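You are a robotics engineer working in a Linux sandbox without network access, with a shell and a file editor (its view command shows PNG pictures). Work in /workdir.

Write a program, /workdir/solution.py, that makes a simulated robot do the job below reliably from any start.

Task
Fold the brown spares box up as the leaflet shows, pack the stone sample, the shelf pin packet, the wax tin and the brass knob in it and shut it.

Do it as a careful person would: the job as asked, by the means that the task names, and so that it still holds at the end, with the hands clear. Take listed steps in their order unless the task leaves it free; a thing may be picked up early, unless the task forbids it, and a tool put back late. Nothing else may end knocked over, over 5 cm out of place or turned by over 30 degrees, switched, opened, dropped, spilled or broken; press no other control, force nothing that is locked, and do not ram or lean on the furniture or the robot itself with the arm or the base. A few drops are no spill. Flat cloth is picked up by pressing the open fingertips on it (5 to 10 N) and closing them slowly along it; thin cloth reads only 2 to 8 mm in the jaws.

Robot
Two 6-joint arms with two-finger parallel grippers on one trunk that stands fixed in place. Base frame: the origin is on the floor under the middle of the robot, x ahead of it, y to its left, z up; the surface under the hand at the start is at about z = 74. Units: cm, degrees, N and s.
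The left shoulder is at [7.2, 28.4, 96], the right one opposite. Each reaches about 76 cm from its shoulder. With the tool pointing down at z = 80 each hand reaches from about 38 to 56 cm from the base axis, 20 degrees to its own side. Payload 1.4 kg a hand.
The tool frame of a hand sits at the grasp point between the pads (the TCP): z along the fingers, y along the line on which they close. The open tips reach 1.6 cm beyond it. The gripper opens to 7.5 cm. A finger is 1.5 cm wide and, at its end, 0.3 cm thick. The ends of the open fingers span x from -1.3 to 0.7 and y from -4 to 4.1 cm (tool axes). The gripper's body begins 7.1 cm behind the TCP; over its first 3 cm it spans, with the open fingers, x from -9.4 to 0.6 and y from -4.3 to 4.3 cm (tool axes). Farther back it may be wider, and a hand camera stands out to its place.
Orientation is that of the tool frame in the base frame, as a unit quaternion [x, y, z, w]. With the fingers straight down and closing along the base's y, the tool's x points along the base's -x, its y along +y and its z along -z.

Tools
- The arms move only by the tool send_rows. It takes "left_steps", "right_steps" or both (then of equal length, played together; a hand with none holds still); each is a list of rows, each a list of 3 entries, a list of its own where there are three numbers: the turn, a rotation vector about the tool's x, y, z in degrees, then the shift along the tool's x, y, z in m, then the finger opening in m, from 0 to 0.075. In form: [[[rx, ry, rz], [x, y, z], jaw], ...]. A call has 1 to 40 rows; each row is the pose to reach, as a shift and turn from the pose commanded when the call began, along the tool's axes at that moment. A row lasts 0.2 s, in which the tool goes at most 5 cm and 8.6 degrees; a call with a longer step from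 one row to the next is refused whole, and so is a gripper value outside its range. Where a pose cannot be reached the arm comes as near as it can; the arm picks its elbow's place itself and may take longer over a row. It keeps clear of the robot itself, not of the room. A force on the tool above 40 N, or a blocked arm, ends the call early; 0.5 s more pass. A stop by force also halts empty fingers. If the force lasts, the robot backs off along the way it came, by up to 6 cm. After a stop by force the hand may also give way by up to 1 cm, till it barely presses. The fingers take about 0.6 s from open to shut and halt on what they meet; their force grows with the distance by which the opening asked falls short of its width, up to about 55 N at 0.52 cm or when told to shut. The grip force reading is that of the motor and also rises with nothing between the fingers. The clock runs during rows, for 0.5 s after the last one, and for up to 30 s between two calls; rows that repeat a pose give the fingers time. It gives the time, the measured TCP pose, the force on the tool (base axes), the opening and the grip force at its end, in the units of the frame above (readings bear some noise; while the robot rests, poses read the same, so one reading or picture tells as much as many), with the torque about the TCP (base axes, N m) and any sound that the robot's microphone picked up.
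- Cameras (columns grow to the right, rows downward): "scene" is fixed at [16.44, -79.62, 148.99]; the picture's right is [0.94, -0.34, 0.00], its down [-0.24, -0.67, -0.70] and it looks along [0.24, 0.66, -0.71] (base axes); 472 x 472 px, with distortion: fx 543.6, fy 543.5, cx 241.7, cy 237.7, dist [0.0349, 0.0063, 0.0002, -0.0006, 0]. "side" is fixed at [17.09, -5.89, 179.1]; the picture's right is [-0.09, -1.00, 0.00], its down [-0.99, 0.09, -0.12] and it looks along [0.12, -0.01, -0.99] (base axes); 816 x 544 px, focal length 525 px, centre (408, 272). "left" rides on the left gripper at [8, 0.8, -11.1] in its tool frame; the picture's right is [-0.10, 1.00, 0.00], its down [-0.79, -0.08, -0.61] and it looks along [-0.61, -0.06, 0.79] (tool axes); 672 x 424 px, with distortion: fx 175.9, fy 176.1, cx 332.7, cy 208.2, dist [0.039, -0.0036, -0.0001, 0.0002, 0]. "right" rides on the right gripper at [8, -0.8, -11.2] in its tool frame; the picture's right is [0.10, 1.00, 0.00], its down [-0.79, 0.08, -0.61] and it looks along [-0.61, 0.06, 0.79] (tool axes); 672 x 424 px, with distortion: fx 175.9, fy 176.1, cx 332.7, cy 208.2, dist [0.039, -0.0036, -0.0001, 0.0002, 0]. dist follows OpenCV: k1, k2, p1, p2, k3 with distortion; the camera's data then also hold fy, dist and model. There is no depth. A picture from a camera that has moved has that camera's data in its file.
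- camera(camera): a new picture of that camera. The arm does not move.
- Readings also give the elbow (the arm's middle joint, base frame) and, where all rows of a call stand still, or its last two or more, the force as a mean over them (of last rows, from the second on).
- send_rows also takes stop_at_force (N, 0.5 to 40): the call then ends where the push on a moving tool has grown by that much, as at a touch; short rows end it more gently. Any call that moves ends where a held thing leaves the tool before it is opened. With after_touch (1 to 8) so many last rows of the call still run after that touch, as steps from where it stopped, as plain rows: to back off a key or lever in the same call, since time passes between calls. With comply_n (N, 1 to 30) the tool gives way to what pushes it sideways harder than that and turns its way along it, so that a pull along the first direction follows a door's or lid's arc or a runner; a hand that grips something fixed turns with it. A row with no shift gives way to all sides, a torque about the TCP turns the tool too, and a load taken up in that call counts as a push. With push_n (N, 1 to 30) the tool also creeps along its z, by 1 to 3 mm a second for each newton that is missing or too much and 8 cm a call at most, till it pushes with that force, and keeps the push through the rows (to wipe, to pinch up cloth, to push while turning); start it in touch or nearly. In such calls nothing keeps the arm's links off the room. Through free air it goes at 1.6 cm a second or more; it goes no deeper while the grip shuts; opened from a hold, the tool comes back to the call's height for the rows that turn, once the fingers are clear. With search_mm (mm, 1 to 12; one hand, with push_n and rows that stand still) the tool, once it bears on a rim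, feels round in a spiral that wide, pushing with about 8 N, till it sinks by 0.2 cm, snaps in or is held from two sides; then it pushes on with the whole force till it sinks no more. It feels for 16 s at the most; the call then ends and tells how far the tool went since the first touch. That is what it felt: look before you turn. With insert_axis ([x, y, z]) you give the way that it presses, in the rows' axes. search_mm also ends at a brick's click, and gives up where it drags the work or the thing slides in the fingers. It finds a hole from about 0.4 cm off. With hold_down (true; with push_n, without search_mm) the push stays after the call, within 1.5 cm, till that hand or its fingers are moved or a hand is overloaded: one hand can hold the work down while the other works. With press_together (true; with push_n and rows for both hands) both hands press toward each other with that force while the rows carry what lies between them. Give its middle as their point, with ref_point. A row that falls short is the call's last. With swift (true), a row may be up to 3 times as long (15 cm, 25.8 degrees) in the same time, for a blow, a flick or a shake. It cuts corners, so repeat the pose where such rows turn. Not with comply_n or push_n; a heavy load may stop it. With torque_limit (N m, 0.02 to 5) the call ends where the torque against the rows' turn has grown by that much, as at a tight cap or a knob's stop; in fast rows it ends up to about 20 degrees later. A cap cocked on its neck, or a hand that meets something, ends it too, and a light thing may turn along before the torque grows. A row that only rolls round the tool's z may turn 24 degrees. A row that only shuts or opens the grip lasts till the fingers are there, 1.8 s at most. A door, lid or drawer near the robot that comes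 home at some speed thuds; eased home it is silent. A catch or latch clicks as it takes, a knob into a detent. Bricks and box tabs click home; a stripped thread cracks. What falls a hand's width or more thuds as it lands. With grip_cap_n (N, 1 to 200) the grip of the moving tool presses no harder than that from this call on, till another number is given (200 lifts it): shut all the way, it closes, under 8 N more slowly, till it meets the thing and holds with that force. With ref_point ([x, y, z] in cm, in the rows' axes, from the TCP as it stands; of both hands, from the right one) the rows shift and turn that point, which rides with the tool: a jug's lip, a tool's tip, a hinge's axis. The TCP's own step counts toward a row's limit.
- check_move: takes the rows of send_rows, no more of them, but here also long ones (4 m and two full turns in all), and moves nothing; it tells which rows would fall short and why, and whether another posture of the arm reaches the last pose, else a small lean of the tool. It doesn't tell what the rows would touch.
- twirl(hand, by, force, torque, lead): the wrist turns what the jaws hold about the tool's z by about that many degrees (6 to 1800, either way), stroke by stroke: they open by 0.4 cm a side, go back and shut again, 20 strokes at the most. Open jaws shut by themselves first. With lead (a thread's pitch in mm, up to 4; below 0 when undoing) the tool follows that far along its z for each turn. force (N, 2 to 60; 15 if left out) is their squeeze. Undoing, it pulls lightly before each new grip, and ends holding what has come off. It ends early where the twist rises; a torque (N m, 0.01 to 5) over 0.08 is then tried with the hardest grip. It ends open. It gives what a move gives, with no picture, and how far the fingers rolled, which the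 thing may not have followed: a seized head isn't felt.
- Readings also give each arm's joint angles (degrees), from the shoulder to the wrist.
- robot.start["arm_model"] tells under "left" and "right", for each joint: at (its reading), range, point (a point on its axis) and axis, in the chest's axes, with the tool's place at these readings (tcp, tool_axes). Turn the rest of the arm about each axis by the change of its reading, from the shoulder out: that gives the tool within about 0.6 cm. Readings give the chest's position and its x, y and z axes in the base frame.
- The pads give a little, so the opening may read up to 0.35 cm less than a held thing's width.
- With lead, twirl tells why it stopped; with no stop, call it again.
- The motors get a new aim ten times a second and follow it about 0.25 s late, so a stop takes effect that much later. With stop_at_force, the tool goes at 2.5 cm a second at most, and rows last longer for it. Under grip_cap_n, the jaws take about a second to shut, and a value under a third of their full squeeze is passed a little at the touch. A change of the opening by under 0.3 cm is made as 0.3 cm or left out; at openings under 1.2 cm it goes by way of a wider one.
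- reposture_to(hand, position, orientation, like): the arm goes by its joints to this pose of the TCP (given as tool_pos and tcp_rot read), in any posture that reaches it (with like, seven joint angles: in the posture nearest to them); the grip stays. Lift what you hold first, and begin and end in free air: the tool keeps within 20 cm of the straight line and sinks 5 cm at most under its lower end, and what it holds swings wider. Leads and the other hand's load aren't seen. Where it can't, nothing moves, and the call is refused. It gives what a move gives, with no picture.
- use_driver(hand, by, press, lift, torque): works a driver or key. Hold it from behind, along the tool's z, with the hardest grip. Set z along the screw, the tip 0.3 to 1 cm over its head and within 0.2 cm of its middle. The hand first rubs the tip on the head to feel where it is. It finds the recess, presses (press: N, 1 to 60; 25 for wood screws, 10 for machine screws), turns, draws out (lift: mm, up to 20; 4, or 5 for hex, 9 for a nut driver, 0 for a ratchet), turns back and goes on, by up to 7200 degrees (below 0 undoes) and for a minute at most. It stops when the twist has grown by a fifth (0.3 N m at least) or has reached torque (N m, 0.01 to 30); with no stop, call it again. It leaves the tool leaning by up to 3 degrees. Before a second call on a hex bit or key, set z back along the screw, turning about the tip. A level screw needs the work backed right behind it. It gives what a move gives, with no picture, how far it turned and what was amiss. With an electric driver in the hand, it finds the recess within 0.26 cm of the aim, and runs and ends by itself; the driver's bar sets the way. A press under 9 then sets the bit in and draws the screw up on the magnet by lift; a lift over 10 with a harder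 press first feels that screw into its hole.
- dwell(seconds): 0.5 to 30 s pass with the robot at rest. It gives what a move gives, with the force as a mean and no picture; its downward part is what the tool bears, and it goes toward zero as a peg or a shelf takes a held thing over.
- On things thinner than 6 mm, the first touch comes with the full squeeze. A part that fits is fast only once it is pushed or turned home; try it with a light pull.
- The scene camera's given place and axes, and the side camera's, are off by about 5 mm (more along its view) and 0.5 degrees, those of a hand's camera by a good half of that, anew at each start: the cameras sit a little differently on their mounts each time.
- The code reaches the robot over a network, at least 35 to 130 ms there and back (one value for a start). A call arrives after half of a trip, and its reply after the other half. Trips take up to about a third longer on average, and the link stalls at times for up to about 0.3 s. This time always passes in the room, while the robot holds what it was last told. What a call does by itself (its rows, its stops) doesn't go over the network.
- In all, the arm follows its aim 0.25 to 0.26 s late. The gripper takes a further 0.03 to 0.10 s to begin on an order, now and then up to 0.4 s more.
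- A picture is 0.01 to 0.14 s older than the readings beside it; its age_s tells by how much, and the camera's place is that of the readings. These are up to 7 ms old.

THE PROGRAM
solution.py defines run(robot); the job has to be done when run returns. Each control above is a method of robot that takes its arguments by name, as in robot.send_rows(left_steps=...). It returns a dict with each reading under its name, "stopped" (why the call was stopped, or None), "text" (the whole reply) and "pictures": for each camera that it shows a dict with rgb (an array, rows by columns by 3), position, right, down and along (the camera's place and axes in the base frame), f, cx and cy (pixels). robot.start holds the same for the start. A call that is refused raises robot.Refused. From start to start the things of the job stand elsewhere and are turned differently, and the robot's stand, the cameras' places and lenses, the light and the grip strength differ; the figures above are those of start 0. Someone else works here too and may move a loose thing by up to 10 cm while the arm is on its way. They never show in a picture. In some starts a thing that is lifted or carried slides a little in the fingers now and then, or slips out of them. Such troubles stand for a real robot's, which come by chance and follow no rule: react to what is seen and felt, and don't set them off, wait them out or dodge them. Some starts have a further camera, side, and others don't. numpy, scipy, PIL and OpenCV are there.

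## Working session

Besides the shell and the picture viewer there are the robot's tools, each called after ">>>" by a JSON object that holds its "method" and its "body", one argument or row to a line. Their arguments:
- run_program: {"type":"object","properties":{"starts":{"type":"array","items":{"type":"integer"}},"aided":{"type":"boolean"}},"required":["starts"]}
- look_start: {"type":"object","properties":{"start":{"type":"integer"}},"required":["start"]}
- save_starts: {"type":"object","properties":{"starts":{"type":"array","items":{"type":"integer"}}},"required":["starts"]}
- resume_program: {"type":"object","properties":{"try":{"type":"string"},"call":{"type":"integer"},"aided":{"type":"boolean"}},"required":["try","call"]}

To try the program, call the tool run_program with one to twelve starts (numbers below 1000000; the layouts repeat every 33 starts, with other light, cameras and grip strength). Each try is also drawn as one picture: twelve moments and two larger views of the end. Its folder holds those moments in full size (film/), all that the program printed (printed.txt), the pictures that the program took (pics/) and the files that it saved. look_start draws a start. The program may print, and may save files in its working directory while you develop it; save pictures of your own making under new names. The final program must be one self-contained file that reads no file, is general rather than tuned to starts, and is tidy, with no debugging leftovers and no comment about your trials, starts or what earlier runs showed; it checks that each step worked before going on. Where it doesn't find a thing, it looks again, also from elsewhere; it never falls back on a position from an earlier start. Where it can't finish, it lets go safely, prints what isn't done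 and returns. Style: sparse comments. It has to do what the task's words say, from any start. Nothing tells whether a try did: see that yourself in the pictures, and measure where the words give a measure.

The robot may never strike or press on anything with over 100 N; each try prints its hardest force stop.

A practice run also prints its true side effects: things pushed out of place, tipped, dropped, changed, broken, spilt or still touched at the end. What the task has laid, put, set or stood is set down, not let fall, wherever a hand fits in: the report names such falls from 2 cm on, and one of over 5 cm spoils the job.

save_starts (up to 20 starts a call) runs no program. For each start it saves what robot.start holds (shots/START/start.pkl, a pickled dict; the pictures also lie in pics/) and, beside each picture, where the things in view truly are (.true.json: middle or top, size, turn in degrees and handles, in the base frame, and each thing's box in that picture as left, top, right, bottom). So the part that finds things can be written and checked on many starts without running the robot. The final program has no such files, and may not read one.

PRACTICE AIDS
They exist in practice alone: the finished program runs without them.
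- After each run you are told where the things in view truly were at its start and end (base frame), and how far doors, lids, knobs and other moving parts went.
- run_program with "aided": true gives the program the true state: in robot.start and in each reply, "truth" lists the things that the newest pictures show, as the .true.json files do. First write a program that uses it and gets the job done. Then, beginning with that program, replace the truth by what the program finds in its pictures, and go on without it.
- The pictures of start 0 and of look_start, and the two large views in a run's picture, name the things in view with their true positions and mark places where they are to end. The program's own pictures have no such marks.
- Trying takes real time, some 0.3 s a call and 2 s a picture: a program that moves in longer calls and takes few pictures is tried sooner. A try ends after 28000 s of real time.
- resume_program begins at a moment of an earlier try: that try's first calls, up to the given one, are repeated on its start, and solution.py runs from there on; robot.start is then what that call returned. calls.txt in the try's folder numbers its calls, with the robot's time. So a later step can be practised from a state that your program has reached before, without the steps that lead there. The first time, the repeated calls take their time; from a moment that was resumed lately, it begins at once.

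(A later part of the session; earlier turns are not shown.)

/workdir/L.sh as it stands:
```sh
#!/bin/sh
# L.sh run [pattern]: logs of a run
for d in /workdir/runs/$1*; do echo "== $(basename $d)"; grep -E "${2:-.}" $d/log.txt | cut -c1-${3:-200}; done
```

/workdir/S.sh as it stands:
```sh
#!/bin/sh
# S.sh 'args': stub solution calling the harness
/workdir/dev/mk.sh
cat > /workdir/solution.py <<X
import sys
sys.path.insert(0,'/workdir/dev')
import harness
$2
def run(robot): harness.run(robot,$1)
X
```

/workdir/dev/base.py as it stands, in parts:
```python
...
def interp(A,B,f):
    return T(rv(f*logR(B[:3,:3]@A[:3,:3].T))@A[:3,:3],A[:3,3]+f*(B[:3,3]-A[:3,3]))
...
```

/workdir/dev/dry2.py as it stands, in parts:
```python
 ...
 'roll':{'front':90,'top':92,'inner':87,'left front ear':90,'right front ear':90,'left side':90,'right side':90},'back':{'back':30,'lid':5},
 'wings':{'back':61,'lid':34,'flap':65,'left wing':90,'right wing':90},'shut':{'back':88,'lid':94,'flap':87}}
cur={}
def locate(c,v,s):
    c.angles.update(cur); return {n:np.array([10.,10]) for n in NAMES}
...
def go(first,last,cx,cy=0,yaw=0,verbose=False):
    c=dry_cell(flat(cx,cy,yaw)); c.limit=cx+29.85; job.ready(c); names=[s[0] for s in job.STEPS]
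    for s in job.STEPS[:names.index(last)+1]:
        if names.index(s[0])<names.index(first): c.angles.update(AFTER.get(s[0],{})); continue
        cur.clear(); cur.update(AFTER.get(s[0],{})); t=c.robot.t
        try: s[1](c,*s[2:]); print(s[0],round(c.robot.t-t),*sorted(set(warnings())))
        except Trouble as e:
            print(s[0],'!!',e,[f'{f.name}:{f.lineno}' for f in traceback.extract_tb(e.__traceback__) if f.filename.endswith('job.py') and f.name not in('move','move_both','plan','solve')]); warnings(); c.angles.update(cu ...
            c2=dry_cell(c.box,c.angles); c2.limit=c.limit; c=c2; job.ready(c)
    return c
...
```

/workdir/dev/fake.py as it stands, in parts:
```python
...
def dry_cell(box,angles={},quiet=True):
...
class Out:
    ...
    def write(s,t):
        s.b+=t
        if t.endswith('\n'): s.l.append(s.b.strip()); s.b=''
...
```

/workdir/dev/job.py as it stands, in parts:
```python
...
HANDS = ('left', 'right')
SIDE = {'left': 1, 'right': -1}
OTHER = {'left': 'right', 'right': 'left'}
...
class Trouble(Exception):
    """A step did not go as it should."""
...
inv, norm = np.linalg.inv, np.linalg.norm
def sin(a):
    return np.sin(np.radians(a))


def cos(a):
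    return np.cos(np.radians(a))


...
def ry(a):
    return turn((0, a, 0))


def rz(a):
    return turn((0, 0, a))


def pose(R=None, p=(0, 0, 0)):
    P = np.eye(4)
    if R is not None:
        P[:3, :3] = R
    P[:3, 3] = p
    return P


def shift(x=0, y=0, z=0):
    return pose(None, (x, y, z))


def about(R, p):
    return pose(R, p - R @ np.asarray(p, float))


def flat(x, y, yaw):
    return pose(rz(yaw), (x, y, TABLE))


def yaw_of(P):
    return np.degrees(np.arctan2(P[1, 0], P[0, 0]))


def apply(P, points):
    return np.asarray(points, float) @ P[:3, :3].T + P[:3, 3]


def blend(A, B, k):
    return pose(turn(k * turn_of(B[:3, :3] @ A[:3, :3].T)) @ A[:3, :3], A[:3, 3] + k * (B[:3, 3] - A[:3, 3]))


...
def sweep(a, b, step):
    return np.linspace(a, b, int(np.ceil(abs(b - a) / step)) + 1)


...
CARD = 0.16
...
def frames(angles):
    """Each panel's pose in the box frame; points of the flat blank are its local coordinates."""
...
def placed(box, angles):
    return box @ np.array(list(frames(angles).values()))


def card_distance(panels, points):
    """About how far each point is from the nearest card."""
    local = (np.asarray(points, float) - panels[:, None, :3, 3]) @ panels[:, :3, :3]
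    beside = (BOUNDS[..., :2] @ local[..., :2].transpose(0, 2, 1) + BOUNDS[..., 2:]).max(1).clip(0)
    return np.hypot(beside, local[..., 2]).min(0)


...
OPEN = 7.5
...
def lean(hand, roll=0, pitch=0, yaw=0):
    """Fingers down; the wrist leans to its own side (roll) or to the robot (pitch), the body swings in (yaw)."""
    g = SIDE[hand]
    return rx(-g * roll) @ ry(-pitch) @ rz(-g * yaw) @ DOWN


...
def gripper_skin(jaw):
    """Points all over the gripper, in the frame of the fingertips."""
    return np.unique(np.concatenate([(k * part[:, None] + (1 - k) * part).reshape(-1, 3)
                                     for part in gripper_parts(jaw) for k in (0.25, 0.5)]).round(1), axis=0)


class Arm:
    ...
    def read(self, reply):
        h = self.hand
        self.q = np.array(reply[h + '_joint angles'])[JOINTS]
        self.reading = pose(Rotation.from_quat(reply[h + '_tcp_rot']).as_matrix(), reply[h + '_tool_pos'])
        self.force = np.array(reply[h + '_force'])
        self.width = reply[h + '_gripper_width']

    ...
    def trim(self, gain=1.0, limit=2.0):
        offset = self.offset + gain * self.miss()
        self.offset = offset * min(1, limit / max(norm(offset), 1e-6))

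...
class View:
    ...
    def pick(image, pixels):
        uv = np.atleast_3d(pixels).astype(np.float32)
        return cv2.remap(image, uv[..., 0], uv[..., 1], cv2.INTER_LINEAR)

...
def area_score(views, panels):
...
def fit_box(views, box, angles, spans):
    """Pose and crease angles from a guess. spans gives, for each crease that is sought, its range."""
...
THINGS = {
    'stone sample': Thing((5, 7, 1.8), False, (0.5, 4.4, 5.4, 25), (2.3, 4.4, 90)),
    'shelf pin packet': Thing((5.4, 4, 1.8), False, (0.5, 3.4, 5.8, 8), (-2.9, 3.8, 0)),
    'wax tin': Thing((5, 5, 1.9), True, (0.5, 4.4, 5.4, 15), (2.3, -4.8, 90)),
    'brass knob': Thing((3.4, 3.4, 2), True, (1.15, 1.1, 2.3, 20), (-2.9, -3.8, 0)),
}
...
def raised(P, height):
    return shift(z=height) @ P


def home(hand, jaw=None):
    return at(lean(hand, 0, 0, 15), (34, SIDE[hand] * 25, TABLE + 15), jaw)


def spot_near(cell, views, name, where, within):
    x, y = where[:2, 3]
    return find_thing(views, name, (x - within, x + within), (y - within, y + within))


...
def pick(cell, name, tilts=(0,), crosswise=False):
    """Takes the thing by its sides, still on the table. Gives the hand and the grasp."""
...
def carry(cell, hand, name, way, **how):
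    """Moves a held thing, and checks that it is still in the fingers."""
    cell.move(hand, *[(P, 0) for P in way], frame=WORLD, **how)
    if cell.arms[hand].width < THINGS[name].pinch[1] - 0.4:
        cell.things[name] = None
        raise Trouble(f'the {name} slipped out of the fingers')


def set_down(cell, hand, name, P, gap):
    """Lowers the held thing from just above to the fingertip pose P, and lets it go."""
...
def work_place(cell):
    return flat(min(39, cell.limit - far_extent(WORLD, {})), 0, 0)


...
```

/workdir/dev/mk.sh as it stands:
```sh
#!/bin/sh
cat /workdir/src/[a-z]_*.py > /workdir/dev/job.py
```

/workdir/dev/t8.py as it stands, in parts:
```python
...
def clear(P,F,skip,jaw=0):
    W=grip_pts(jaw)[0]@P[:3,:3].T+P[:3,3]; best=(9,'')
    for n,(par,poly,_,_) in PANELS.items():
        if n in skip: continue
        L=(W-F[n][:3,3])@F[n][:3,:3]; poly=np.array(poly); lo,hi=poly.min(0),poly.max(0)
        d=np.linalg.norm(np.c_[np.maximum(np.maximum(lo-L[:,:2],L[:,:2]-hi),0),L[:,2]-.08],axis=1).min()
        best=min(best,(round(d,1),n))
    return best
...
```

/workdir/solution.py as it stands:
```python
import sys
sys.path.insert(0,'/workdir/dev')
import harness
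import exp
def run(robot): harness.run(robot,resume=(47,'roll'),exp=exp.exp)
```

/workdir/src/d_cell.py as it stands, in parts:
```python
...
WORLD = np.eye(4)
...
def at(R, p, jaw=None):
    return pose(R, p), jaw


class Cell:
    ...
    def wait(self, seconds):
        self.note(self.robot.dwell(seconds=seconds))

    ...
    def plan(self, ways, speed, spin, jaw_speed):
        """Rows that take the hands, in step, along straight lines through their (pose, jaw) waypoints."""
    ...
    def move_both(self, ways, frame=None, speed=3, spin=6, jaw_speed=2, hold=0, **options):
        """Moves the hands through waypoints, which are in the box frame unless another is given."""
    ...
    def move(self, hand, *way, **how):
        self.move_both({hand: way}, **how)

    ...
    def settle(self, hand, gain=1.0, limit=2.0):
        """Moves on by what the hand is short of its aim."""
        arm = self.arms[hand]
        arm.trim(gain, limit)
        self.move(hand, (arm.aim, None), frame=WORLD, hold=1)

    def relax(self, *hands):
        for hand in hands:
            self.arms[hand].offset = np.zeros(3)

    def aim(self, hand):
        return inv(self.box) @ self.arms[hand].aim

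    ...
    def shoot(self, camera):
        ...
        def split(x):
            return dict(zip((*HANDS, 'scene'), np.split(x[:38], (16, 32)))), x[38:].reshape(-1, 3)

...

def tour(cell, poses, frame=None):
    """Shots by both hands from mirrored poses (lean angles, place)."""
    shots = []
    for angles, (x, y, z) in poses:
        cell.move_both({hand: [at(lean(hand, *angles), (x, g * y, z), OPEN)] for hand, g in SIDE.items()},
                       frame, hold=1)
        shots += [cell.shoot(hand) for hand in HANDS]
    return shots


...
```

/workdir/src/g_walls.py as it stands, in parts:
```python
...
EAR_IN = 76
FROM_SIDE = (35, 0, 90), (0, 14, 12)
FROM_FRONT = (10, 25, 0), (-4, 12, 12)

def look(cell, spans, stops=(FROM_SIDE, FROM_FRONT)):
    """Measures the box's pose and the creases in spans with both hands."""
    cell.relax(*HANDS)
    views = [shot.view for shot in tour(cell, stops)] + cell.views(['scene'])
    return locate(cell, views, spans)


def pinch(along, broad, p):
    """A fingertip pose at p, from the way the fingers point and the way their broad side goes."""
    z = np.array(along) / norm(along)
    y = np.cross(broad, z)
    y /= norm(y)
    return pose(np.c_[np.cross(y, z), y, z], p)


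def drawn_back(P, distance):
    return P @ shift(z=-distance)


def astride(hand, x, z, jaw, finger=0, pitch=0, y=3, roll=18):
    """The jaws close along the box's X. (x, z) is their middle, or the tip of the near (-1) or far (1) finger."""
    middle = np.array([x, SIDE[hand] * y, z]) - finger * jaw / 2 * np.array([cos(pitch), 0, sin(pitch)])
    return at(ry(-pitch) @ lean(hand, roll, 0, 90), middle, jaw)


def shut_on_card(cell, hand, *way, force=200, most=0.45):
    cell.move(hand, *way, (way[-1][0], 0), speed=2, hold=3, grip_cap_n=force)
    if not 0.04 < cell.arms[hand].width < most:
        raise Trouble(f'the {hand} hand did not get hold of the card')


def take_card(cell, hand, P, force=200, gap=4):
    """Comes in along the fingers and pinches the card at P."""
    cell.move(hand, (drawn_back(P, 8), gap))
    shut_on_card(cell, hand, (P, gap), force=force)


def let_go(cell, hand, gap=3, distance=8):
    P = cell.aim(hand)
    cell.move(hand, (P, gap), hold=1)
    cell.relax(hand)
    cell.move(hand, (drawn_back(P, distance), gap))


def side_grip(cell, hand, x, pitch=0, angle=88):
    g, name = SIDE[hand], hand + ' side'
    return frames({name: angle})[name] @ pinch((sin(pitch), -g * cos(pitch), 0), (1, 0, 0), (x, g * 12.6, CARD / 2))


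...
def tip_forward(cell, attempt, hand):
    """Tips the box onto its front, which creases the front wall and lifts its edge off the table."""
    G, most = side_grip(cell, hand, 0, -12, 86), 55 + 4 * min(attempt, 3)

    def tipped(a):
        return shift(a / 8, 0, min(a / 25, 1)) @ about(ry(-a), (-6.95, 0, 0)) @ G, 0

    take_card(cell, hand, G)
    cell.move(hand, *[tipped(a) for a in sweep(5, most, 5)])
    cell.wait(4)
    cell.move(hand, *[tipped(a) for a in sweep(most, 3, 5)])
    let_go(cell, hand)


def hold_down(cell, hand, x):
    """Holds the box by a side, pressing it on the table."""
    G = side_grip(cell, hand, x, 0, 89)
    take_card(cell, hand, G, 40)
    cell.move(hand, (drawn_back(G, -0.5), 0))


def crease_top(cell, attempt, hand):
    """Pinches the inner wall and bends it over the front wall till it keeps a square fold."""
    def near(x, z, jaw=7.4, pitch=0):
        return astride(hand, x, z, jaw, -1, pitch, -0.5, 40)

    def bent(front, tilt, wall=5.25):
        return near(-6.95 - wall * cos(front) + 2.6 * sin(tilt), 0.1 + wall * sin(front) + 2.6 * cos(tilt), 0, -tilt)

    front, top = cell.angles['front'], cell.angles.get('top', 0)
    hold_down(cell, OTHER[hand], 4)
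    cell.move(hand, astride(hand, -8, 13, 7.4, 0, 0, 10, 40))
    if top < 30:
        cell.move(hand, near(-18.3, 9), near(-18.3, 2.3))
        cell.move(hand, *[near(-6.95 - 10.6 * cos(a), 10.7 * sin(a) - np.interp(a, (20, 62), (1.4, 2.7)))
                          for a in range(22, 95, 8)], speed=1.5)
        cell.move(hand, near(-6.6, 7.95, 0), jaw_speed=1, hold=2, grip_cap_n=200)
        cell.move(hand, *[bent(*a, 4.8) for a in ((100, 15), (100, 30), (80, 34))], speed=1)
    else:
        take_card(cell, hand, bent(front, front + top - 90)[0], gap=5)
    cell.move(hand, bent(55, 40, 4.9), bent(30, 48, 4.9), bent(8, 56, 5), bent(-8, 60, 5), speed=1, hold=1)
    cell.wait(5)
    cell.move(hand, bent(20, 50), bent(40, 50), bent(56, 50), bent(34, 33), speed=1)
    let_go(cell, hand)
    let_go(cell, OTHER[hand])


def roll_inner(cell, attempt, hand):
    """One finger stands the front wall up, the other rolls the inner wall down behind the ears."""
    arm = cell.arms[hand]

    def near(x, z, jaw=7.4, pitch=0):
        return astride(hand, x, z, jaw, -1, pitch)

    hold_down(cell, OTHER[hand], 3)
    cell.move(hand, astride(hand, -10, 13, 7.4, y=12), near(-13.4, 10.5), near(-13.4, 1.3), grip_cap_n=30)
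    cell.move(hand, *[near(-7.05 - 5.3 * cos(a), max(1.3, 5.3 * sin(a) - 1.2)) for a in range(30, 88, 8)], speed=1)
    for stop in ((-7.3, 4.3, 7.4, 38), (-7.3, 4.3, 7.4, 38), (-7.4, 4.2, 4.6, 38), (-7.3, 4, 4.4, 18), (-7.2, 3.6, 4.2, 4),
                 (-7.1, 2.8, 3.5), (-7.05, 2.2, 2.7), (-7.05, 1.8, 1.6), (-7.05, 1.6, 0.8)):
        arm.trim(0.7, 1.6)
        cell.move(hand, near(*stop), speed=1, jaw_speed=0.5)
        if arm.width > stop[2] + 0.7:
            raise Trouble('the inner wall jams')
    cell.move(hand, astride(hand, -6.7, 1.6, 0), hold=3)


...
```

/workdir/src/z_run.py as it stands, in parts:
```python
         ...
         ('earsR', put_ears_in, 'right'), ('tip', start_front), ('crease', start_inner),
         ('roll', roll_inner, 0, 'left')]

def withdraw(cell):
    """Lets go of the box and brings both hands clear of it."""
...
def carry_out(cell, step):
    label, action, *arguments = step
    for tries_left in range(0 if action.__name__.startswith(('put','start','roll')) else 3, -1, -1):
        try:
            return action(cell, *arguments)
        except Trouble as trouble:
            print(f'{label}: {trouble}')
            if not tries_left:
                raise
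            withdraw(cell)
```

```bash
cd /workdir; sed -n 44,47p dev/steps.py; ./L.sh 047 . 170 | tail -52; ./L.sh 049 . 170
```

```text
def about(R,p): p=np.array(p,float); return T(R,p-R@p)
def side_pose(h,x,s,D=np.eye(4),pitch=0,jaw=0,back=0):
    g=SG[h]; n='s'+LR[h]; P=D@frames({n:s})[n]@grasp((sn(pitch),-g*cs(pitch),0),(1,0,0),(x,g*12.6,.08))@T(None,[0,0,-back]); return (P[:3,:3],P[:3,3],jaw)
def tool_pitch(b,h): z=(inv(b.B)@b.now(h))[:3,2]; return round(np.degrees(np.arctan2(z[0],-z[2])),1)
237 crease_top:1351 L -6.7,-0.5,7.3 e-0.4,-0.0,0.3 w0.12 F[-1  1  4] | 41.1,-0.2,3 inner:15 top:34 front:76
   >> the left forearm leant on something, up to 14 N
238 crease_top:1354 L -9.9,-0.4,1.7 e-0.2,0.1,1.0 w0.12 F[-6  7  7] | 41.1,-0.3,3 RFE:86 LFE:86 inner:8 top:139 front:3
   >> the left forearm leant on something, up to 14 N
239 wait 5 | 41.1,-0.2,3 LS:86
   >> the left forearm leant on something, up to 11 N
240 crease_top:1356 L -10.1,-0.5,5.2 e-0.2,0.0,-0.0 w0.12 F[ 3 -2  1] | 40.9,0.0,3 t1 inner:3 top:88 front:31
241 crease_top:1357 L -9.9,-0.5,5.1 e0.0,0.0,-0.1 w3.01 F[ 4 -2 -2] | 40.9,0.0,3 top:82 front:26
242 crease_top:1357 L -6.2,4.5,10.2 e0.3,-0.2,-0.1 w3.01 F[ 1  1 -1] | 40.9,0.0,3 
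243 crease_top:1358 R 3.9,-9.8,2.1 e-0.1,0.4,-0.0 w3.01 F[1 1 1] | 40.9,0.0,3 
244 crease_top:1358 R 4.2,-9.9,9.9 e0.2,0.4,-0.2 w3.01 F[ 1  0 -2] | 40.9,0.0,3 
251 SEEN fold_till:1388 40.1,-0.8,2.2 err -0.8,-0.7,-0.8 sup 511/688 front:52[25](8/55) top:1[82](0/5)
252 hold_down:1331 R 4.7,-10.0,10.5 e0.7,0.3,-0.1 w4.00 F[-3  0 -1] | 40.9,0.0,3 
253 hold_down:1331 R 4.1,-9.9,2.4 e0.1,0.2,-0.2 w0.12 F[-4 -1  0] | 41.2,0.1,3 RBE:20
254 hold_down:1332 R 4.0,-9.9,2.2 e0.0,0.3,0.1 w0.12 F[0 0 4] | 41.1,0.0,3 
255 crease_top:1345 L -7.8,10.0,13.0 e0.2,-0.0,0.0 w7.50 F[-3  0 -1] | 41.1,0.0,3 
256 crease_top:1347 L -15.3,0.1,2.1 e-0.7,0.6,-0.2 w7.47 F[-1  2  4] | 41.1,0.0,3 top:116 front:-0
257 crease_top:1348 L -2.4,-0.6,8.0 e0.1,-0.1,0.1 w7.50 F[-2  2  0] | 41.1,0.0,3 top:83 front:25
258 crease_top:1350 L -6.6,-0.5,7.8 e-0.0,0.0,-0.1 w0.00 F[ 4 -2 -1] | 41.1,0.0,3 
259 crease_top:1351 L -6.5,-0.3,6.8 e-0.2,0.2,-0.1 w0.00 F[0 0 1] | 41.1,0.0,3 
   >> the left forearm leant on something, up to 7 N
260 crease_top:1354 L -9.6,-0.6,1.4 e0.0,-0.1,0.7 w0.00 F[-1  0  9] | 41.1,0.0,3 front:14
   >> the left forearm leant on something, up to 7 N
261 wait 5 | 41.1,0.1,3 
   >> the left forearm leant on something, up to 7 N
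262 crease_top:1356 L -10.5,-0.3,5.4 e-0.6,0.2,0.1 w0.00 F[ 4 -1 -2] | 41.1,0.1,3 
263 crease_top:1357 L -10.2,-0.4,5.2 e-0.3,0.1,-0.0 w3.01 F[ 2 -2 -1] | 41.1,0.1,3 inner:-1 top:74
264 crease_top:1357 L -6.4,4.4,10.3 e0.2,-0.3,-0.1 w3.01 F[ 1 -1 -1] | 41.1,0.1,3 
265 crease_top:1358 R 4.0,-9.9,1.9 e-0.0,0.3,-0.1 w3.01 F[-4 -2  1] | 41.1,0.1,3 RBE:42
266 crease_top:1358 R 4.3,-10.1,10.0 e0.3,0.2,-0.1 w3.01 F[-1  1 -2] | 41.1,0.1,3 
273 SEEN fold_till:1388 40.3,-0.7,1.9 err -0.8,-0.7,-1.1 sup 694/791 front:13[15](47/54) top:74[73](51/51)
273 SEEN crease 40.3,-0.7,1.9 err -0.8,-0.7,-1.1
STATE crease call 273 t 528 | 41.1,0.1,3 RFE:85 LFE:85 RS:88 LS:86 top:73 front:15 LBE:86 RBE:42
274 hold_down:1331 R 3.0,-10.3,10.7 e0.0,0.0,0.1 w4.00 F[-5 -2  0] | 41.1,0.1,3 
275 hold_down:1331 R 3.1,-10.0,2.5 e0.1,0.2,-0.1 w0.12 F[2 0 1] | 41.2,0.1,3 
276 hold_down:1332 R 3.0,-9.9,2.4 e0.0,0.2,0.3 w0.12 F[1 1 9] | 41.2,0.1,3 
277 roll_inner:1369 L -10.0,3.4,1.2 e-0.3,0.4,-0.1 w7.50 F[0 1 2] | 41.2,0.1,3 
   NEAR roll_inner:1370 2.2
278 roll_inner:1370 L -5.1,3.1,4.2 e-1.4,0.1,0.1 w7.50 F[-5  2  2] | 41.3,0.1,2 RFE:88 front:66
279 roll_inner:1374 L -4.5,3.4,5.6 e-0.2,0.4,-1.0 w7.50 F[-1 -2 -2] | 41.4,0.2,2 LFE:87 front:72
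280 roll_inner:1374 L -3.9,3.2,6.5 e0.4,0.2,-0.1 w7.50 F[-2  2 -3] | 41.4,0.1,2 t3 LFE:93 RS:92 front:85
281 roll_inner:1374 L -5.2,3.1,5.9 e0.3,0.1,0.3 w4.59 F[-2  2  2] | 41.5,0.2,1 t2 LFE:89 top:78
282 roll_inner:1374 L -4.8,2.6,5.2 e0.4,-0.4,0.6 w4.31 F[-3  2  1] | 41.5,0.2,1 RS:89 LS:89 inner:2 top:88 front:87
283 roll_inner:1374 L -4.5,2.6,4.1 e0.6,-0.4,0.4 w4.31 F[-2  1  3] | 41.5,0.2,1 RFE:93 LFE:93 inner:15 top:93 front:90
284 roll_inner:1374 L -4.9,2.7,2.9 e0.4,-0.3,0.1 w3.47 F[-2  1  4] | 41.5,0.2,1 RFE:90 LFE:90 inner:34 top:99
285 roll_inner:1374 L -5.7,2.7,2.2 e0.0,-0.3,-0.0 w2.64 F[ 3 -1  2] | 41.5,0.2,1 inner:53
286 roll_inner:1374 L -6.1,2.8,1.8 e0.2,-0.2,0.0 w1.24 F[ 1 -3  2] | 41.4,0.1,2 inner:87 top:83
287 roll_inner:1374 L -6.4,2.8,1.7 e0.3,-0.2,0.1 w1.05 F[ 3 -3  2] | 41.4,0.1,2 inner:94 top:79
288 roll_inner:1377 L -6.3,2.8,1.8 e0.4,-0.2,0.2 w1.02 F[ 1 -1  0] | 41.4,0.1,2 
288 SEEN roll 40.3,-0.7,1.9 err -1.1,-0.8,-0.1
STATE roll call 288 t 558 | 41.4,0.1,2 RFE:90 LFE:90 RS:89 LS:90 inner:95 top:78 front:89 LBE:86 RBE:42
END t 558 real 268 calls 288
== 049_start27
289 exp:9 L -6.6,3.1,0.5 e0.1,0.1,-0.1 w2.36 F[0 0 0] | 41.4,0.1,2 RFE:90 LFE:90 RS:89 LS:90 inner:95 top:78 front:89 LBE:86 RBE:42
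    open 89.2 78.2 94.8 foot x -5.88 z 0.38 clicks 0
290 exp:10 L -6.7,3.3,1.7 e-0.0,0.3,-0.2 w0.59 F[ 0 -1 -5] | 41.0,0.4,2 t4 RS:91 inner:103
    closed 89.7 77.5 102.9 foot x -6.54 z 0.33 clicks 0
291 exp:12 L -6.7,3.3,1.7 e-0.0,0.3,-0.2 w0.62 F[ 1 -1 -3] | 41.0,0.4,2 t4 
    cap 12 89.7 77.9 102.5 foot x -6.54 z 0.33 clicks 0
292 exp:14 L -6.8,3.3,1.2 e-0.2,0.3,-0.0 w0.62 F[-1  1  3] | 41.0,0.4,3 t3 inner:100 top:80
    1.2 89.6 80.4 100.0 foot x -6.53 z 0.31 clicks 0
293 exp:14 L -6.9,3.3,0.6 e-0.2,0.3,-0.0 w0.62 F[-1  1  4] | 41.0,0.4,3 RS:89 inner:97 top:83
    0.6 89.6 83.4 97.0 foot x -6.53 z 0.29 clicks 0
   >> heard: click, click
294 exp:14 L -6.9,3.3,0.3 e-0.2,0.3,0.3 w0.62 F[-3  2 16] | 41.0,0.3,3 inner:92 top:88
    0 89.7 88.2 92.3 foot x -6.54 z 0.25 clicks 2
295 exp:14 L -6.9,3.3,0.1 e-0.2,0.3,0.6 w0.62 F[-4  5 26] | 41.0,0.3,3 
    -0.5 90.0 88.2 92.3 foot x -6.53 z 0.24 clicks 2
296 exp:15 L -7.1,3.3,0.6 e-0.4,0.3,-0.0 w2.94 F[-1  0 -1] | 41.0,0.3,3 
    open 89.5 88.3 90.9 foot x -6.42 z 0.25 clicks 2
STATE exp call 296 t 569 | 41.0,0.3,3 RFE:90 LFE:90 RS:89 LS:89 inner:91 top:88 front:90 LBE:85 RBE:42
END t 569 real 40 calls 296
```

```bash
cd /workdir; python3 - <<'E'
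import re
p='src/d_cell.py'; s=open(p).read()
i=s.index('def tour(')
s=s[:i]+'''def room_at(cell, P, jaw=OPEN):
    return card_distance(placed(cell.box, cell.angles), apply(P, gripper_skin(round(jaw)))).min()


def way_round(cell, hand, P, jaw):
    """Waypoints in the base frame that take the gripper to P, clear of the card."""
    arm, found = cell.arms[hand], []
    wide = max(jaw, arm.jaw)
    enough = min(2, room_at(cell, arm.aim, wide) - 0.2, room_at(cell, P, wide) - 0.2)
    for aside, up in (0, 0), (0, 5), (6, 3), (8, 9), (13, 0), (14, 8):
        D = shift(0, SIDE[hand] * aside, up)
        for way in [P], [D @ arm.aim, P], [D @ P, P], [D @ arm.aim, D @ P, P]:
            if len(way) > 1 if aside or up else len(way) == 1:
                try:
                    rows = cell.plan({hand: [(Q, jaw) for Q in way]}, 3, 10, OPEN)
                except Unreachable:
                    continue
                found.append((min(room_at(cell, row[hand][0], wide) for row in rows), [(Q, jaw) for Q in way]))
                if found[-1][0] > enough:
                    return found[-1][1]
    return max(found, key=lambda f: f[0])[1] if found else [(P, jaw)]


def travel(cell, goals, frame=None, **how):
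    """Takes each hand round the box to its (pose, jaw)."""
    frame = cell.box if frame is None else frame
    cell.move_both({hand: way_round(cell, hand, frame @ P, jaw) for hand, (P, jaw) in goals.items()}, WORLD, **how)


def tour(cell, stops, frame=None, hands=HANDS):
    """Shots from mirrored stops (lean angles, place)."""
    shots = []
    for angles, (x, y, z) in stops:
        travel(cell, {hand: at(lean(hand, *angles), (x, SIDE[hand] * y, z), OPEN) for hand in hands}, frame, hold=1)
        shots += [cell.shoot(hand) for hand in hands]
    return shots


def locate(cell, views, spans, *guesses):
    """Fits the box to the views, from the angles so far or from guesses; looks wider if it has been moved."""
    cameras = [view.camera for view in views]

    def fit(box, angles):
        for view, camera in zip(views, cameras):
            view.camera = camera
        box, angles, support = fit_box(views, box, angles, spans)
        good, due = sum(support.values())
        return 2 * good - due, good / (due + 20), box, angles, support

    fits = []
    for angles in *guesses, cell.angles:
        if not fits or fits[-1][1] < 0.88:
            fits.append(fit(cell.box, angles))
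    if max(f[1] for f in fits) < 0.65:
        around = [cell.box @ pose(rz(yaw), (x, y, 0)) for x in range(-12, 13, 3) for y in range(-12, 13, 3)
                  for yaw in range(-36, 37, 12)]
        for angles in *guesses, cell.angles:
            fits.append(fit(max(around, key=lambda P: area_score(views, placed(P, angles))), angles))
    _, share, box, angles, support = max(fits, key=lambda f: f[0])
    if share < 0.45:
        raise Trouble('the box is not seen well enough')
    cell.box, cell.angles = flat(*box[:2, 3], yaw_of(box)), angles
    return support
'''
open(p,'w').write(s)

p='src/g_walls.py'; s=open(p).read()
a=s.index('def look('); b=s.index('def pinch(')
s=s[:a]+'''def look(cell, creases, stops=(FROM_SIDE, FROM_FRONT), hands=HANDS):
    """Measures the box's pose and the creases. Gives those that are not folded far enough."""
    cell.relax(*hands)
    views = [shot.view for shot in tour(cell, stops, flat(*cell.box[:2, 3], 0), hands)] + cell.views(['scene'])
    hoped = {name: crease.likely for name, crease in creases.items() if crease.likely is not None}
    locate(cell, views, {name: crease[:2] for name, crease in creases.items()}, {**cell.angles, **hoped})
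    return [name for name, crease in creases.items() if cell.angles[name] < crease.least]


'''+s[b:]
s=s.replace('''FROM_SIDE = (35''','''# the range of angles to search, the angle that a fold should leave, and the least that will do
Crease = namedtuple('Crease', 'low high likely least', defaults=(None, -180))
FROM_SIDE = (35''')
s=s.replace('''    cell.move(hand, (drawn_back(P, 8), gap))
    shut_on''','''    travel(cell, {hand: (drawn_back(P, 8), gap)})
    shut_on''')
s=s.replace("-1, pitch, -0.5, 40)","-1, pitch, 0, 33)").replace("hold_down(cell, OTHER[hand], 4)","hold_down(cell, OTHER[hand], 2.8)")
s=s.replace("cell.move(hand, astride(hand, -8, 13, 7.4, 0, 0, 10, 40))","travel(cell, {hand: astride(hand, -8, 13, 7.4, 0, 0, 10, 33)})")
s=s.replace("bent(30, 48, 4.9), bent(8, 56, 5), bent(-8, 60, 5)","bent(30, 47, 4.9), bent(8, 53, 5), bent(-8, 55, 5)")
a=s.index('def roll_inner(')
s=s[:a]+'''def roll_inner(cell, hand):
    """One finger stands the front wall up, the other rolls the inner wall down behind the ears."""
    arm = cell.arms[hand]

    def near(x, z, jaw=7.4, pitch=0):
        return astride(hand, x, z, jaw, -1, pitch)

    cell.move(hand, near(-13.4, 10.5), near(-13.4, 1.3), grip_cap_n=30)
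    cell.move(hand, *[near(-7.05 - 5.3 * cos(a), max(1.3, 5.3 * sin(a) - 1.2)) for a in range(30, 88, 8)], speed=1)
    for stop in ((-7.3, 4.3, 7.4, 38), (-7.3, 4.3, 7.4, 38), (-7.4, 4.2, 4.6, 38), (-7.3, 4, 4.4, 18),
                 (-7.2, 3.6, 4.2, 4), (-7.1, 2.8, 3.5), (-7.05, 2.2, 2.7), (-7.05, 1.8, 1.6)):
        arm.trim(0.7, 1.6)
        cell.move(hand, near(*stop), speed=1, jaw_speed=0.5)
        if arm.width > stop[2] + 0.7:
            raise Trouble('the inner wall jams')


def latch_inner(cell, attempt, hand):
    """Squeezes the doubled wall and drags its inner side down till both tabs click into the floor."""
    hold_down(cell, OTHER[hand], 2.8)
    travel(cell, {hand: astride(hand, -10, 13, 7.4, y=12)})
    if cell.angles['front'] < 80:
        cell.clicks = 0
        roll_inner(cell, hand)
    else:
        cell.move(hand, astride(hand, -6.3, 9, 4), astride(hand, -6.3, 2.5, 4))
    for y, force in (3, 12), (3, 17), (5.5, 14), (2, 22):
        if cell.clicks >= 2:
            break

        def wall(z, jaw):
            return astride(hand, -6.65, z, jaw, y=y)
        cell.relax(hand)
        cell.move(hand, wall(1.7, 2.4), wall(0.6, 2.4), speed=1, jaw_speed=1, hold=1)
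        cell.move(hand, wall(0.8, 1.4), wall(1.4, 0.6), wall(1.9, 0), speed=0.3, hold=3, grip_cap_n=25)
        cell.move(hand, wall(1.9, 0), hold=2, grip_cap_n=force)
        cell.move(hand, wall(0, 0), speed=0.3, hold=1)
        cell.move(hand, wall(0.6, 0), wall(0.6, 2.4))
    let_go(cell, hand, 3, 9)
    let_go(cell, OTHER[hand])


def fold_till(cell, creases, action, *arguments, stops=(FROM_SIDE, FROM_FRONT), done=lambda: True):
    """Tries a fold, with a look after each try."""
    for attempt in range(5):
        try:
            action(cell, attempt, *arguments)
        except Trouble as trouble:
            print(trouble)
            withdraw(cell)
        short = look(cell, creases, stops)
        if not short and done():
            return
    raise Trouble(f'the {(short or list(creases))[0]} does not stay folded')


def put_side_up(cell, hand):
    creases = {hand + ' side': Crease(0, 110, 87, 84), hand + ' front ear': Crease(-40, 5),
               hand + ' back ear': Crease(-40, 5)}
    fold_till(cell, creases, fold_side, hand)


def put_ears_in(cell, hand):
    creases = {f'{hand} {end} ear': Crease(-30, 110, 85, EAR_IN) for end in ('front', 'back')}
    fold_till(cell, {**creases, 'left side': Crease(70, 100), 'right side': Crease(70, 100)}, fold_ears, hand)


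def start_front(cell):
    fold_till(cell, {'front': Crease(0, 50, 24, 16), 'right side': Crease(70, 100)}, tip_forward, 'right')


def start_inner(cell):
    fold_till(cell, {'front': Crease(5, 60, 25), 'top': Crease(0, 120, 82, 70)}, crease_top, 'left')


def put_front_up(cell):
    creases = {'front': Crease(10, 100, 90, 84), 'top': Crease(60, 110, 90), 'inner': Crease(-10, 110, 90, 60)}
    fold_till(cell, creases, latch_inner, 'left', done=lambda: cell.clicks >= 2)
'''
open(p,'w').write(s)
E
cat > src/h_lid.py <<'E'


# ---------------------------------------------------------------- folding the back wall and the lid

LID_X = 6.87
UPRIGHT = frames({'back': 90})
AT_WING = (15, 25, 35), (-3, 14, 18)
AT_LID = (25, 15, 70), (2, 17, 17)


def as_on(panel, **angles):
    """Carries poses that are meant for the upright lid along with one of its panels."""
    return frames(angles)[panel] @ inv(UPRIGHT[panel])


def lid_frame(cell):
    return cell.box @ as_on('lid', **cell.angles)


def tip_back(cell, attempt, hand):
    """Tips the box onto its back wall, which creases it and lifts the lid off the table."""
    G = side_grip(cell, hand, 2, 52, 88)

    def tipped(a, box=WORLD):
        return box @ shift(z=min(a / 25, 0.7)) @ about(ry(a), (6.95, 0, 0)) @ G, 0

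    travel(cell, {OTHER[hand]: home(OTHER[hand], OPEN)}, WORLD)
    take_card(cell, hand, G)
    start, cell.box = cell.box, flat(33, -4, 37)
    cell.move(hand, *[tipped(35 * k, blend(start, cell.box, k)) for k in sweep(0.1, 1, 0.1)], frame=WORLD, speed=1.5)
    cell.move(hand, *[tipped(a) for a in sweep(40, 92, 6.5)])
    cell.wait(4)
    cell.move(hand, *[tipped(a) for a in sweep(92, 35, 8)])
    cell.box = shift(4) @ cell.box
    cell.move(hand, *[tipped(a) for a in sweep(30, 2, 6)], hold=1)
    let_go(cell, hand)
    cell.angles['back'] = 31


def start_back(cell):
    fold_till(cell, {'back': Crease(0, 60, 31, 20), 'lid': Crease(-8, 20, 3)}, tip_back, 'left',
              stops=[AT_LID, FROM_FRONT])


def raise_lid(cell, hand):
    """Pinches the lid across a wing, stands it up and draws the box square to the robot."""
    g = SIDE[hand]
    G = pinch((-sin(33), -g * cos(33), 0), (1, 0, 0), (18.7, g * 8.5, CARD / 2))

    def grip(slope):
        return frames({'back': slope - 5, 'lid': 5})['lid'] @ G

    slope = cell.angles['back'] + cell.angles['lid']
    take_card(cell, hand, frames(cell.angles)['lid'] @ G, gap=5)
    cell.move(hand, *[(grip(a), 0) for a in sweep(slope + 5, 70, 7)], hold=1)
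    cell.box = flat(34, 0, 0)
    cell.move(hand, (grip(90), 0), speed=1.5, spin=4, hold=1)
    cell.settle(hand)
    cell.box = flat(33.4, 0, 0)
    cell.angles.update(back=80, lid=9)


def top_grip(hand):
    return astride(hand, LID_X, 15.6, 0, y=5.5, roll=35)[0]


def check_lid(cell, hand, **more):
    """A look by the free hand while the other holds the lid."""
    return look(cell, {'back': Crease(68, 92), 'lid': Crease(-4, 24), **more}, [AT_WING, AT_LID], [hand])


def hand_over(cell, hand):
    """This hand takes the lid by its top, and the other lets go."""
    for tries_left in 2, 1, 0:
        P = inv(cell.box) @ lid_frame(cell) @ top_grip(hand)
        try:
            travel(cell, {hand: (drawn_back(P, 10), 4)})
            take_card(cell, hand, P)
            return let_go(cell, OTHER[hand], 3.5, 10)
        except Trouble:
            if not tries_left:
                raise
            let_go(cell, hand, 4, 10)
            check_lid(cell, hand)


def fold_wing(cell, hand):
    """Sweeps the wing round till it lies nearly flat on the lid, so that it springs back to square."""
    g, name = SIDE[hand], hand + ' wing'

    def tip(a, r=3.1):
        return at(ry(-np.interp(a, (60, 150), (0, 20))) @ lean(hand, 45, 0, 90),
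                  (LID_X - r * sin(a), g * (9.75 + r * cos(a)), 14), 0)

    for attempt in range(4):
        frame, rest = lid_frame(cell), cell.angles.get(name, 0)
        start = tip(rest - 35, 4)
        travel(cell, {hand: (drawn_back(start[0], 6), 0)}, frame)
        cell.move(hand, start, *[tip(a) for a in sweep(rest - 10, 180 + 6 * attempt, 15)], frame=frame, speed=1)
        cell.wait(4 + 2 * attempt)
        cell.move(hand, *[tip(a) for a in (160, 130, 100, 70)], tip(60, 5), (drawn_back(tip(60, 5)[0], 5), 0),
                  frame=frame, speed=1.5)
        cell.angles[name] = 90
        if not check_lid(cell, hand, **{name: Crease(-10, 115, 90, 86)}):
            return
    raise Trouble(f'the {name} does not stay folded')


def crease_hinge(cell, hand):
    """With the lid held by its top, bends it well over the box and brings it back to where it nearly rests."""
    G = top_grip(hand)

    def grip(back, lid):
        return as_on('lid', back=back, lid=lid) @ G, 0

    cell.box = flat(39, 0, 0)
    cell.move(hand, grip(85, 5), speed=1.5)
    cell.move(hand, *[grip(90, a) for a in sweep(10, 66, 6.5)])
    cell.wait(3)
    cell.move(hand, *[grip(90 - 30 * k, 66 - 26 * k) for k in sweep(0.1, 0.6, 0.1)])
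    cell.box = flat(36, 0, 0)
    cell.move(hand, *[grip(90 - 30 * k, 66 - 26 * k) for k in sweep(0.7, 1, 0.1)], speed=1.5, hold=1)
    cell.angles.update(back=60, lid=40)


def fold_flap(cell, hand):
    """Pinches the flap and bends it, while the other hand holds the box by its front wall."""
    other, G = OTHER[hand], astride(hand, LID_X, 19.6, 0, y=3.5, roll=22)[0]

    def grip(back, lid, flap):
        return as_on('flap', back=back, lid=lid, flap=flap) @ G

    take_card(cell, other, astride(other, -6.65, 2.8, 0, y=6, roll=35)[0], 30, 5, 0.9)
    shut_on_card(cell, hand, (cell.aim(hand), 1.2), (grip(60, 40, 0), 1.2))
    cell.move(hand, *[(grip(60 - 25 * k, 40 - 22 * k, 120 * k), 0) for k in sweep(0.1, 1, 0.1)])
    cell.wait(3)
    cell.move(hand, *[(grip(35 + 9 * k, 18 + 14 * k, 120 - 50 * k), 0) for k in sweep(0.25, 1, 0.25)])
    let_go(cell, hand, 2.5, 6)
    let_go(cell, other)
    cell.angles.update(back=38, lid=34, flap=65)


def look_at_lid(cell):
    creases = {'back': Crease(20, 95), 'lid': Crease(0, 100), 'flap': Crease(-10, 120, 65, 45),
               'left wing': Crease(60, 115), 'right wing': Crease(60, 115)}
    return look(cell, creases, [AT_LID, AT_WING])


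def put_lid_up(cell):
    raise_lid(cell, 'left')
    check_lid(cell, 'right')


def put_wing_in(cell, hand):
    hand_over(cell, OTHER[hand])
    fold_wing(cell, hand)


def put_flap_in(cell):
    crease_hinge(cell, 'left')
    fold_flap(cell, 'left')
    if look_at_lid(cell):
        raise Trouble('the flap does not stay folded')


# ---------------------------------------------------------------- packing and shutting

def is_packed(cell, name):
    where = cell.things[name]
    return where is not None and (abs(apply(inv(cell.box), where[:3, 3])[:2]) < (6, 9)).all()


def pack(cell, name):
    x, y, yaw = THINGS[name].slot
    hand, G = pick(cell, name)
    start, g, height = cell.things[name] @ G, SIDE[hand], G[2, 3] + CARD

    def over(x, y, z, yaw=yaw):
        return cell.box @ pose(lean(hand, 0, 0, yaw), (x, y, height + z))

    beside = over(-3, g * 19, 2.8)
    halfway = pose(over(0, 0, 0, 20)[:3, :3], (raised(start, 2.8)[:3, 3] + beside[:3, 3]) / 2)
    carry(cell, hand, name, [raised(start, 2.8), halfway, beside], speed=2)
    carry(cell, hand, name, [over(-3, g * 17, 6.8), over(x - 1, y, 6.8), over(x, y, 3)], speed=2, hold=1)
    set_down(cell, hand, name, over(x, y, 0), 0.9)
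    cell.move(hand, (over(-3, g * 6, 10), OPEN), frame=WORLD, hold=1)
    cell.things[name] = spot_near(cell, cell.views([hand]), name, cell.box, 10)
    travel(cell, {hand: home(hand, OPEN)}, WORLD)
    if not is_packed(cell, name):
        raise Trouble(f'the {name} is not seen in the box')


def push_lid_shut(cell, attempt, hand):
    """One hand pushes the lid over from behind while the other guides the flap in behind the front wall."""
    g, other = SIDE[hand], OTHER[hand]

    def push(back, lid, gap=0.45, y=2.5):
        spot = apply(frames({'back': back, 'lid': lid})['lid'], (22.7, g * y, -gap))
        return at(lean(hand, 45, np.interp(back + lid, (80, 120), (8, -8)), 90), spot, 0)

    def tuck(x, z, pitch=32, y=1):
        return astride(other, x, z, 0, 0, pitch, y, 50)

    back, lid = cell.angles['back'], cell.angles['lid']
    travel(cell, {hand: push(back, lid - 3, 2.5, 16), other: tuck(-10, 14, 25, 14)})
    cell.move(hand, push(back, lid - 3, 2.5))
    cell.move(hand, *[push(back + (90 - back) * k, lid + 12 * k) for k in sweep(0, 1, 0.2)],
              *[push(90, a) for a in sweep(min(lid + 18, 63), 64, 6)], speed=1)
    cell.settle(hand)
    cell.move(other, tuck(-9.5, 10.5))
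    for x, z in (-7, 9.2), (-5.8, 8.6), (-5.2, 8.5):
        cell.move(other, tuck(x, z), speed=1)
        cell.arms[other].trim(0.7, 1.2)
    cell.move_both({hand: [push(90, 70), push(90, 76)], other: [tuck(-5.5, 7.4), tuck(-5.8, 6.4)]}, speed=0.4)
    cell.move(hand, push(90, 79), hold=1)
    cell.relax(other)
    cell.move(other, tuck(-7.4, 7.6), tuck(-7, 12, 15, 14))
    cell.move(hand, push(90, 85), push(90, 93), speed=0.6, hold=3)
    cell.relax(hand)
    cell.move(hand, push(90, 90, 10))
    cell.wait(3)
    cell.angles.update(back=88, lid=93, flap=87)


def shut(cell):
    look_at_lid(cell)
    creases = {'back': Crease(20, 95, 88, 80), 'lid': Crease(10, 100, 93, 86)}
    fold_till(cell, creases, push_lid_shut, 'left', stops=[AT_LID, FROM_SIDE, FROM_FRONT])
E
python3 - <<'E'
p='/workdir/src/g_walls.py'; s=open(p).read()
s=s.replace("def take_card(cell, hand, P, force=200, gap=4):","def take_card(cell, hand, P, force=200, gap=4, most=0.45):").replace("(P, gap), force=force)","(P, gap), force=force, most=most)")
open(p,'w').write(s)
p='/workdir/src/z_run.py'; s=open(p).read()
s=s.replace("""('roll', roll_inner, 0, 'left')]""","""('roll', put_front_up), ('back', start_back), ('up', put_lid_up), ('wingL', put_wing_in, 'left'),
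         ('wingR', put_wing_in, 'right'), ('flap', put_flap_in), *[(name.split()[-2], pack, name) for name in THINGS],
         ('shut', shut)]""").replace("('put','start','roll')","('put','start','shut')")
open(p,'w').write(s)
p='/workdir/dev/dry2.py'; s=open(p).read()
s=s.replace("'wings':{'back':61,'lid':34,'flap':65,'left wing':90,'right wing':90},","'up':{'back':80,'lid':9},'wingL':{'left wing':90},'wingR':{'right wing':90},'flap':{'back':38,'lid':34,'flap':65},")
s=s.replace("def locate(c,v,s):","def locate(c,v,s,*g):\n    c.clicks=2")
s=s.replace("    c.clicks=2\n    c.angles","    c.clicks=2*(cur.get('front')==90); c.angles")
s=s.replace("c=dry_cell(flat(cx,cy,yaw));","c=dry_cell(flat(cx,cy,yaw)); c.things={n:flat(*p) for n,p in zip(THINGS,((30,27,40),(44,-31,-20),(50,30,0),(33,-40,0)))}; job.spot_near=lambda c,v,n,w,r:c.things[n] if r!=10 else c.box;")
s=s.replace("cur.clear();","c.held=THINGS[s[2]].pinch[1]+.3 if s[1] is job.pack else 0; cur.clear();")
s=s.replace("c2.limit=c.limit;","c2.limit=c.limit; c2.things=c.things;")
open(p,'w').write(s)
E
dev/mk.sh; cd dev; time python3 dry2.py sideR shut 39
```

```text
sideR 39 TABLE fold_side:1329 -1.4
sideL 37 TABLE fold_side:1329 -1.4
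earsL 57
earsR 57
tip 25
crease 41 NEAR crease_top:1407 2.4 NEAR crease_top:1409 2.1
roll 70 NEAR roll_inner:1422 2.2
the left hand would meet the robot at [30.9  4.2 78.5]
back 40
up 16
wingL 26
wingR 26
flap 38
stone 27
pin 25
wax 27
brass 23
shut 38
real	0m5.374s
user	0m5.198s
sys	0m0.272s
```

```bash
cd /workdir; sed -i 's/tipped(35 \* k, blend(start, cell.box, k))/tipped(37 * k ** 0.7, blend(start, cell.box, k))/' src/h_lid.py; dev/mk.sh; cd dev; for a in "39" "41 1 3" "37.5 -1.5 -4"; do python3 dry2.py crease back $a; done; cd ..; ./S.sh "resume=(46,'tip'),last='roll'"
```

```text
crease 41 NEAR crease_top:1407 2.4 NEAR crease_top:1409 2.1
roll 70 NEAR roll_inner:1422 2.2
the left hand would meet the robot at [30.9  4.2 78.5]
back 40
crease 41 NEAR crease_top:1407 2.4 NEAR crease_top:1409 2.1
roll 70 NEAR roll_inner:1422 2.2
the left hand would meet the robot at [30.9  4.2 78.5]
back 40
the left hand would meet the robot at [22.9 -0.5 80.8]
crease 25
roll 70 NEAR roll_inner:1422 2.2
the left hand would meet the robot at [33.8  9.4 82.4]
back 16
```

```bash
cd /workdir; python3 - <<'E'
p='/workdir/src/h_lid.py'; s=open(p).read()
s=s.replace("""hold=1)
    let_go(cell, hand)
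    cell.angles['back'] = 31""","""hold=1)
    cell.move(hand, (cell.aim(hand), 3), hold=2)
    cell.move(hand, (raised(cell.aim(hand), 9), 3))
    cell.angles['back'] = 31""")
open(p,'w').write(s)
p='/workdir/src/g_walls.py'; s=open(p).read()
s=s.replace("""    cell.move(hand, *[tipped(a) for a in sweep(most, 3, 5)])
""","""    cell.box = shift(0.6) @ work_place(cell)
    cell.move(hand, *[tipped(a) for a in sweep(most - 5, 3, 5)])
""")
open(p,'w').write(s)
E
./S.sh "resume=(46,'tip'),last='roll'"; cd dev; for a in "39" "41 1 3" "38.4 -1.5 -4"; do python3 dry2.py crease back $a; done
```

```text
crease 41 NEAR crease_top:1408 2.4 NEAR crease_top:1410 2.1
roll 70 NEAR roll_inner:1423 2.2
back 33
crease 41 NEAR crease_top:1408 2.4 NEAR crease_top:1410 2.1
roll 70 NEAR roll_inner:1423 2.2
back 33
the left hand would meet the robot at [23.8 -0.5 76.3]
crease 25
roll 70 NEAR roll_inner:1423 2.2
back 33
```

>>> {"method": "resume_program", "body": {
  "try": "046_start27",
  "call": 229,
  "aided": true
}}

```text
start 27: the program ran to its end; ended at 530 s after 52 calls; force stops 0; side effects: none; picture: runs/050_start27/film.png
truly, at the start (base frame, cm): brown spares box middle [44.7, 9.8, 74.1], turned -81.0 degrees; stone sample middle [55.1, 30.5, 74.9], turned 66.0 degrees; brown spares box inside top [44.8, 9.9, 74.2], turned -81.0 degrees; shelf pin packet middle [69.1, 31.5, 74.9], turned -98.0 degrees; wax tin middle [54.6, -15.6, 74.9], turned 160.0 degrees; brass knob middle [39.7, -14.7, 75.0], turned 29.0 degrees; brown spares box right front ear middle [37.1, -4.2, 74.1], turned to -0.0 degrees (shut 90.0, open 0.0); brown spares box left front ear middle [33.2, 20.9, 74.1], turned to -0.0 degrees (shut 90.0, open 0.0); brown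 spares box right side middle [46.6, -2.7, 74.1], turned to 0.0 degrees (shut 90.0, open 0.0); brown spares box left side middle [42.7, 22.4, 74.1], turned to 0.0 degrees (shut 90.0, open 0.0); brown spares box inner wall middle [29.7, 7.5, 74.1], turned to -0.0 degrees (shut 90.0, open 0.0); brown spares box wall top middle [32.4, 7.9, 74.1], turned to -0.0 degrees (shut 90.0, open 0.0); brown spares box front wall middle [35.2, 8.4, 74.1], turned to -0.0 degrees (shut 90.0, open 0.0); brown spares box left back ear middle [52.1, 23.8, 74.1], turned to 0.0 degrees (shut 90.0, open 0.0); brown spares box right back ear middle [56.0, -1.2, 74.1], turned to 0.0 degrees (shut 90.0, open 0.0); brown spares box back wall middle [54.1, 11.3, 74.1], turned to -0.0 degrees (shut 90.0, open 0.0)
truly, at the end (base frame, cm): brown spares box middle [40.7, 0.2, 74.1], turned -87.0 degrees; stone sample middle [48.2, 34.6, 74.9], turned 94.0 degrees; brown spares box inside top [40.8, 0.2, 74.2], turned -87.0 degrees; shelf pin packet middle [37.3, 30.5, 74.9], turned -89.0 degrees; wax tin middle [39.4, -29.4, 74.9], turned -149.0 degrees; brass knob middle [49.4, -25.4, 75.0], turned 9.0 degrees; brown spares box left side middle [40.3, 10.3, 76.7], turned to 89.9 degrees (shut 90.0, open 0.0); brown spares box right side middle [41.2, -10.0, 76.7], turned to 89.0 degrees (shut 90.0, open 0.0); brown spares box left front ear middle [33.7, 7.0, 76.7], turned to 89.6 degrees (shut 90.0, open 0.0); brown spares box right front ear middle [34.3, -7.3, 76.7], turned to 89.6 degrees (shut 90.0, open 0.0); brown spares box wall top middle [34.0, -0.1, 79.3], turned to 88.0 degrees (shut 90.0, open 0.0); brown spares box left back ear middle [47.4, 7.8, 76.7], turned to 84.7 degrees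 (shut 90.0, open 0.0); brown spares box inner wall middle [34.3, -0.1, 76.8], turned to 91.2 degrees (shut 90.0, open 0.0); brown spares box front wall middle [33.7, -0.1, 76.7], turned to 89.5 degrees (shut 90.0, open 0.0); brown spares box right back ear middle [48.0, -6.9, 76.7], turned to 84.0 degrees (shut 90.0, open 0.0); brown spares box back wall middle [50.3, 0.6, 74.1], turned to -0.0 degrees (shut 90.0, open 0.0)
truly, parts that move: brown spares box right front ear turns from 90 (shut) to 0 (open) degrees: -0 at the start, -0 to 89.9 on the way, 89.6 at the end; brown spares box left front ear turns from 90 (shut) to 0 (open) degrees: -0 at the start, -0 to 96.1 on the way, 89.6 at the end; brown spares box right side turns from 90 (shut) to 0 (open) degrees: 0 at the start, 0 to 91.5 on the way, 89 at the end; brown spares box left side turns from 90 (shut) to 0 (open) degrees: 0 at the start, 0 to 90 on the way, 89.9 at the end; brown spares box inner wall turns from 90 (shut) to 0 (open) degrees: -0 at the start, -0 to 106 on the way, 91.2 at the end; brown spares box wall top turns from 90 (shut) to 0 (open) degrees: -0 at the start, -0 to 137.9 on the way, 88 at the end; brown spares box front wall turns from 90 (shut) to 0 (open) degrees: -0 at the start, -0 to 89.7 on the way, 89.5 at the end; brown spares box left back ear turns from 90 (shut) to 0 (open) degrees: 0 at the start, 0 to 84.8 on the way, 84.7 at the end
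```

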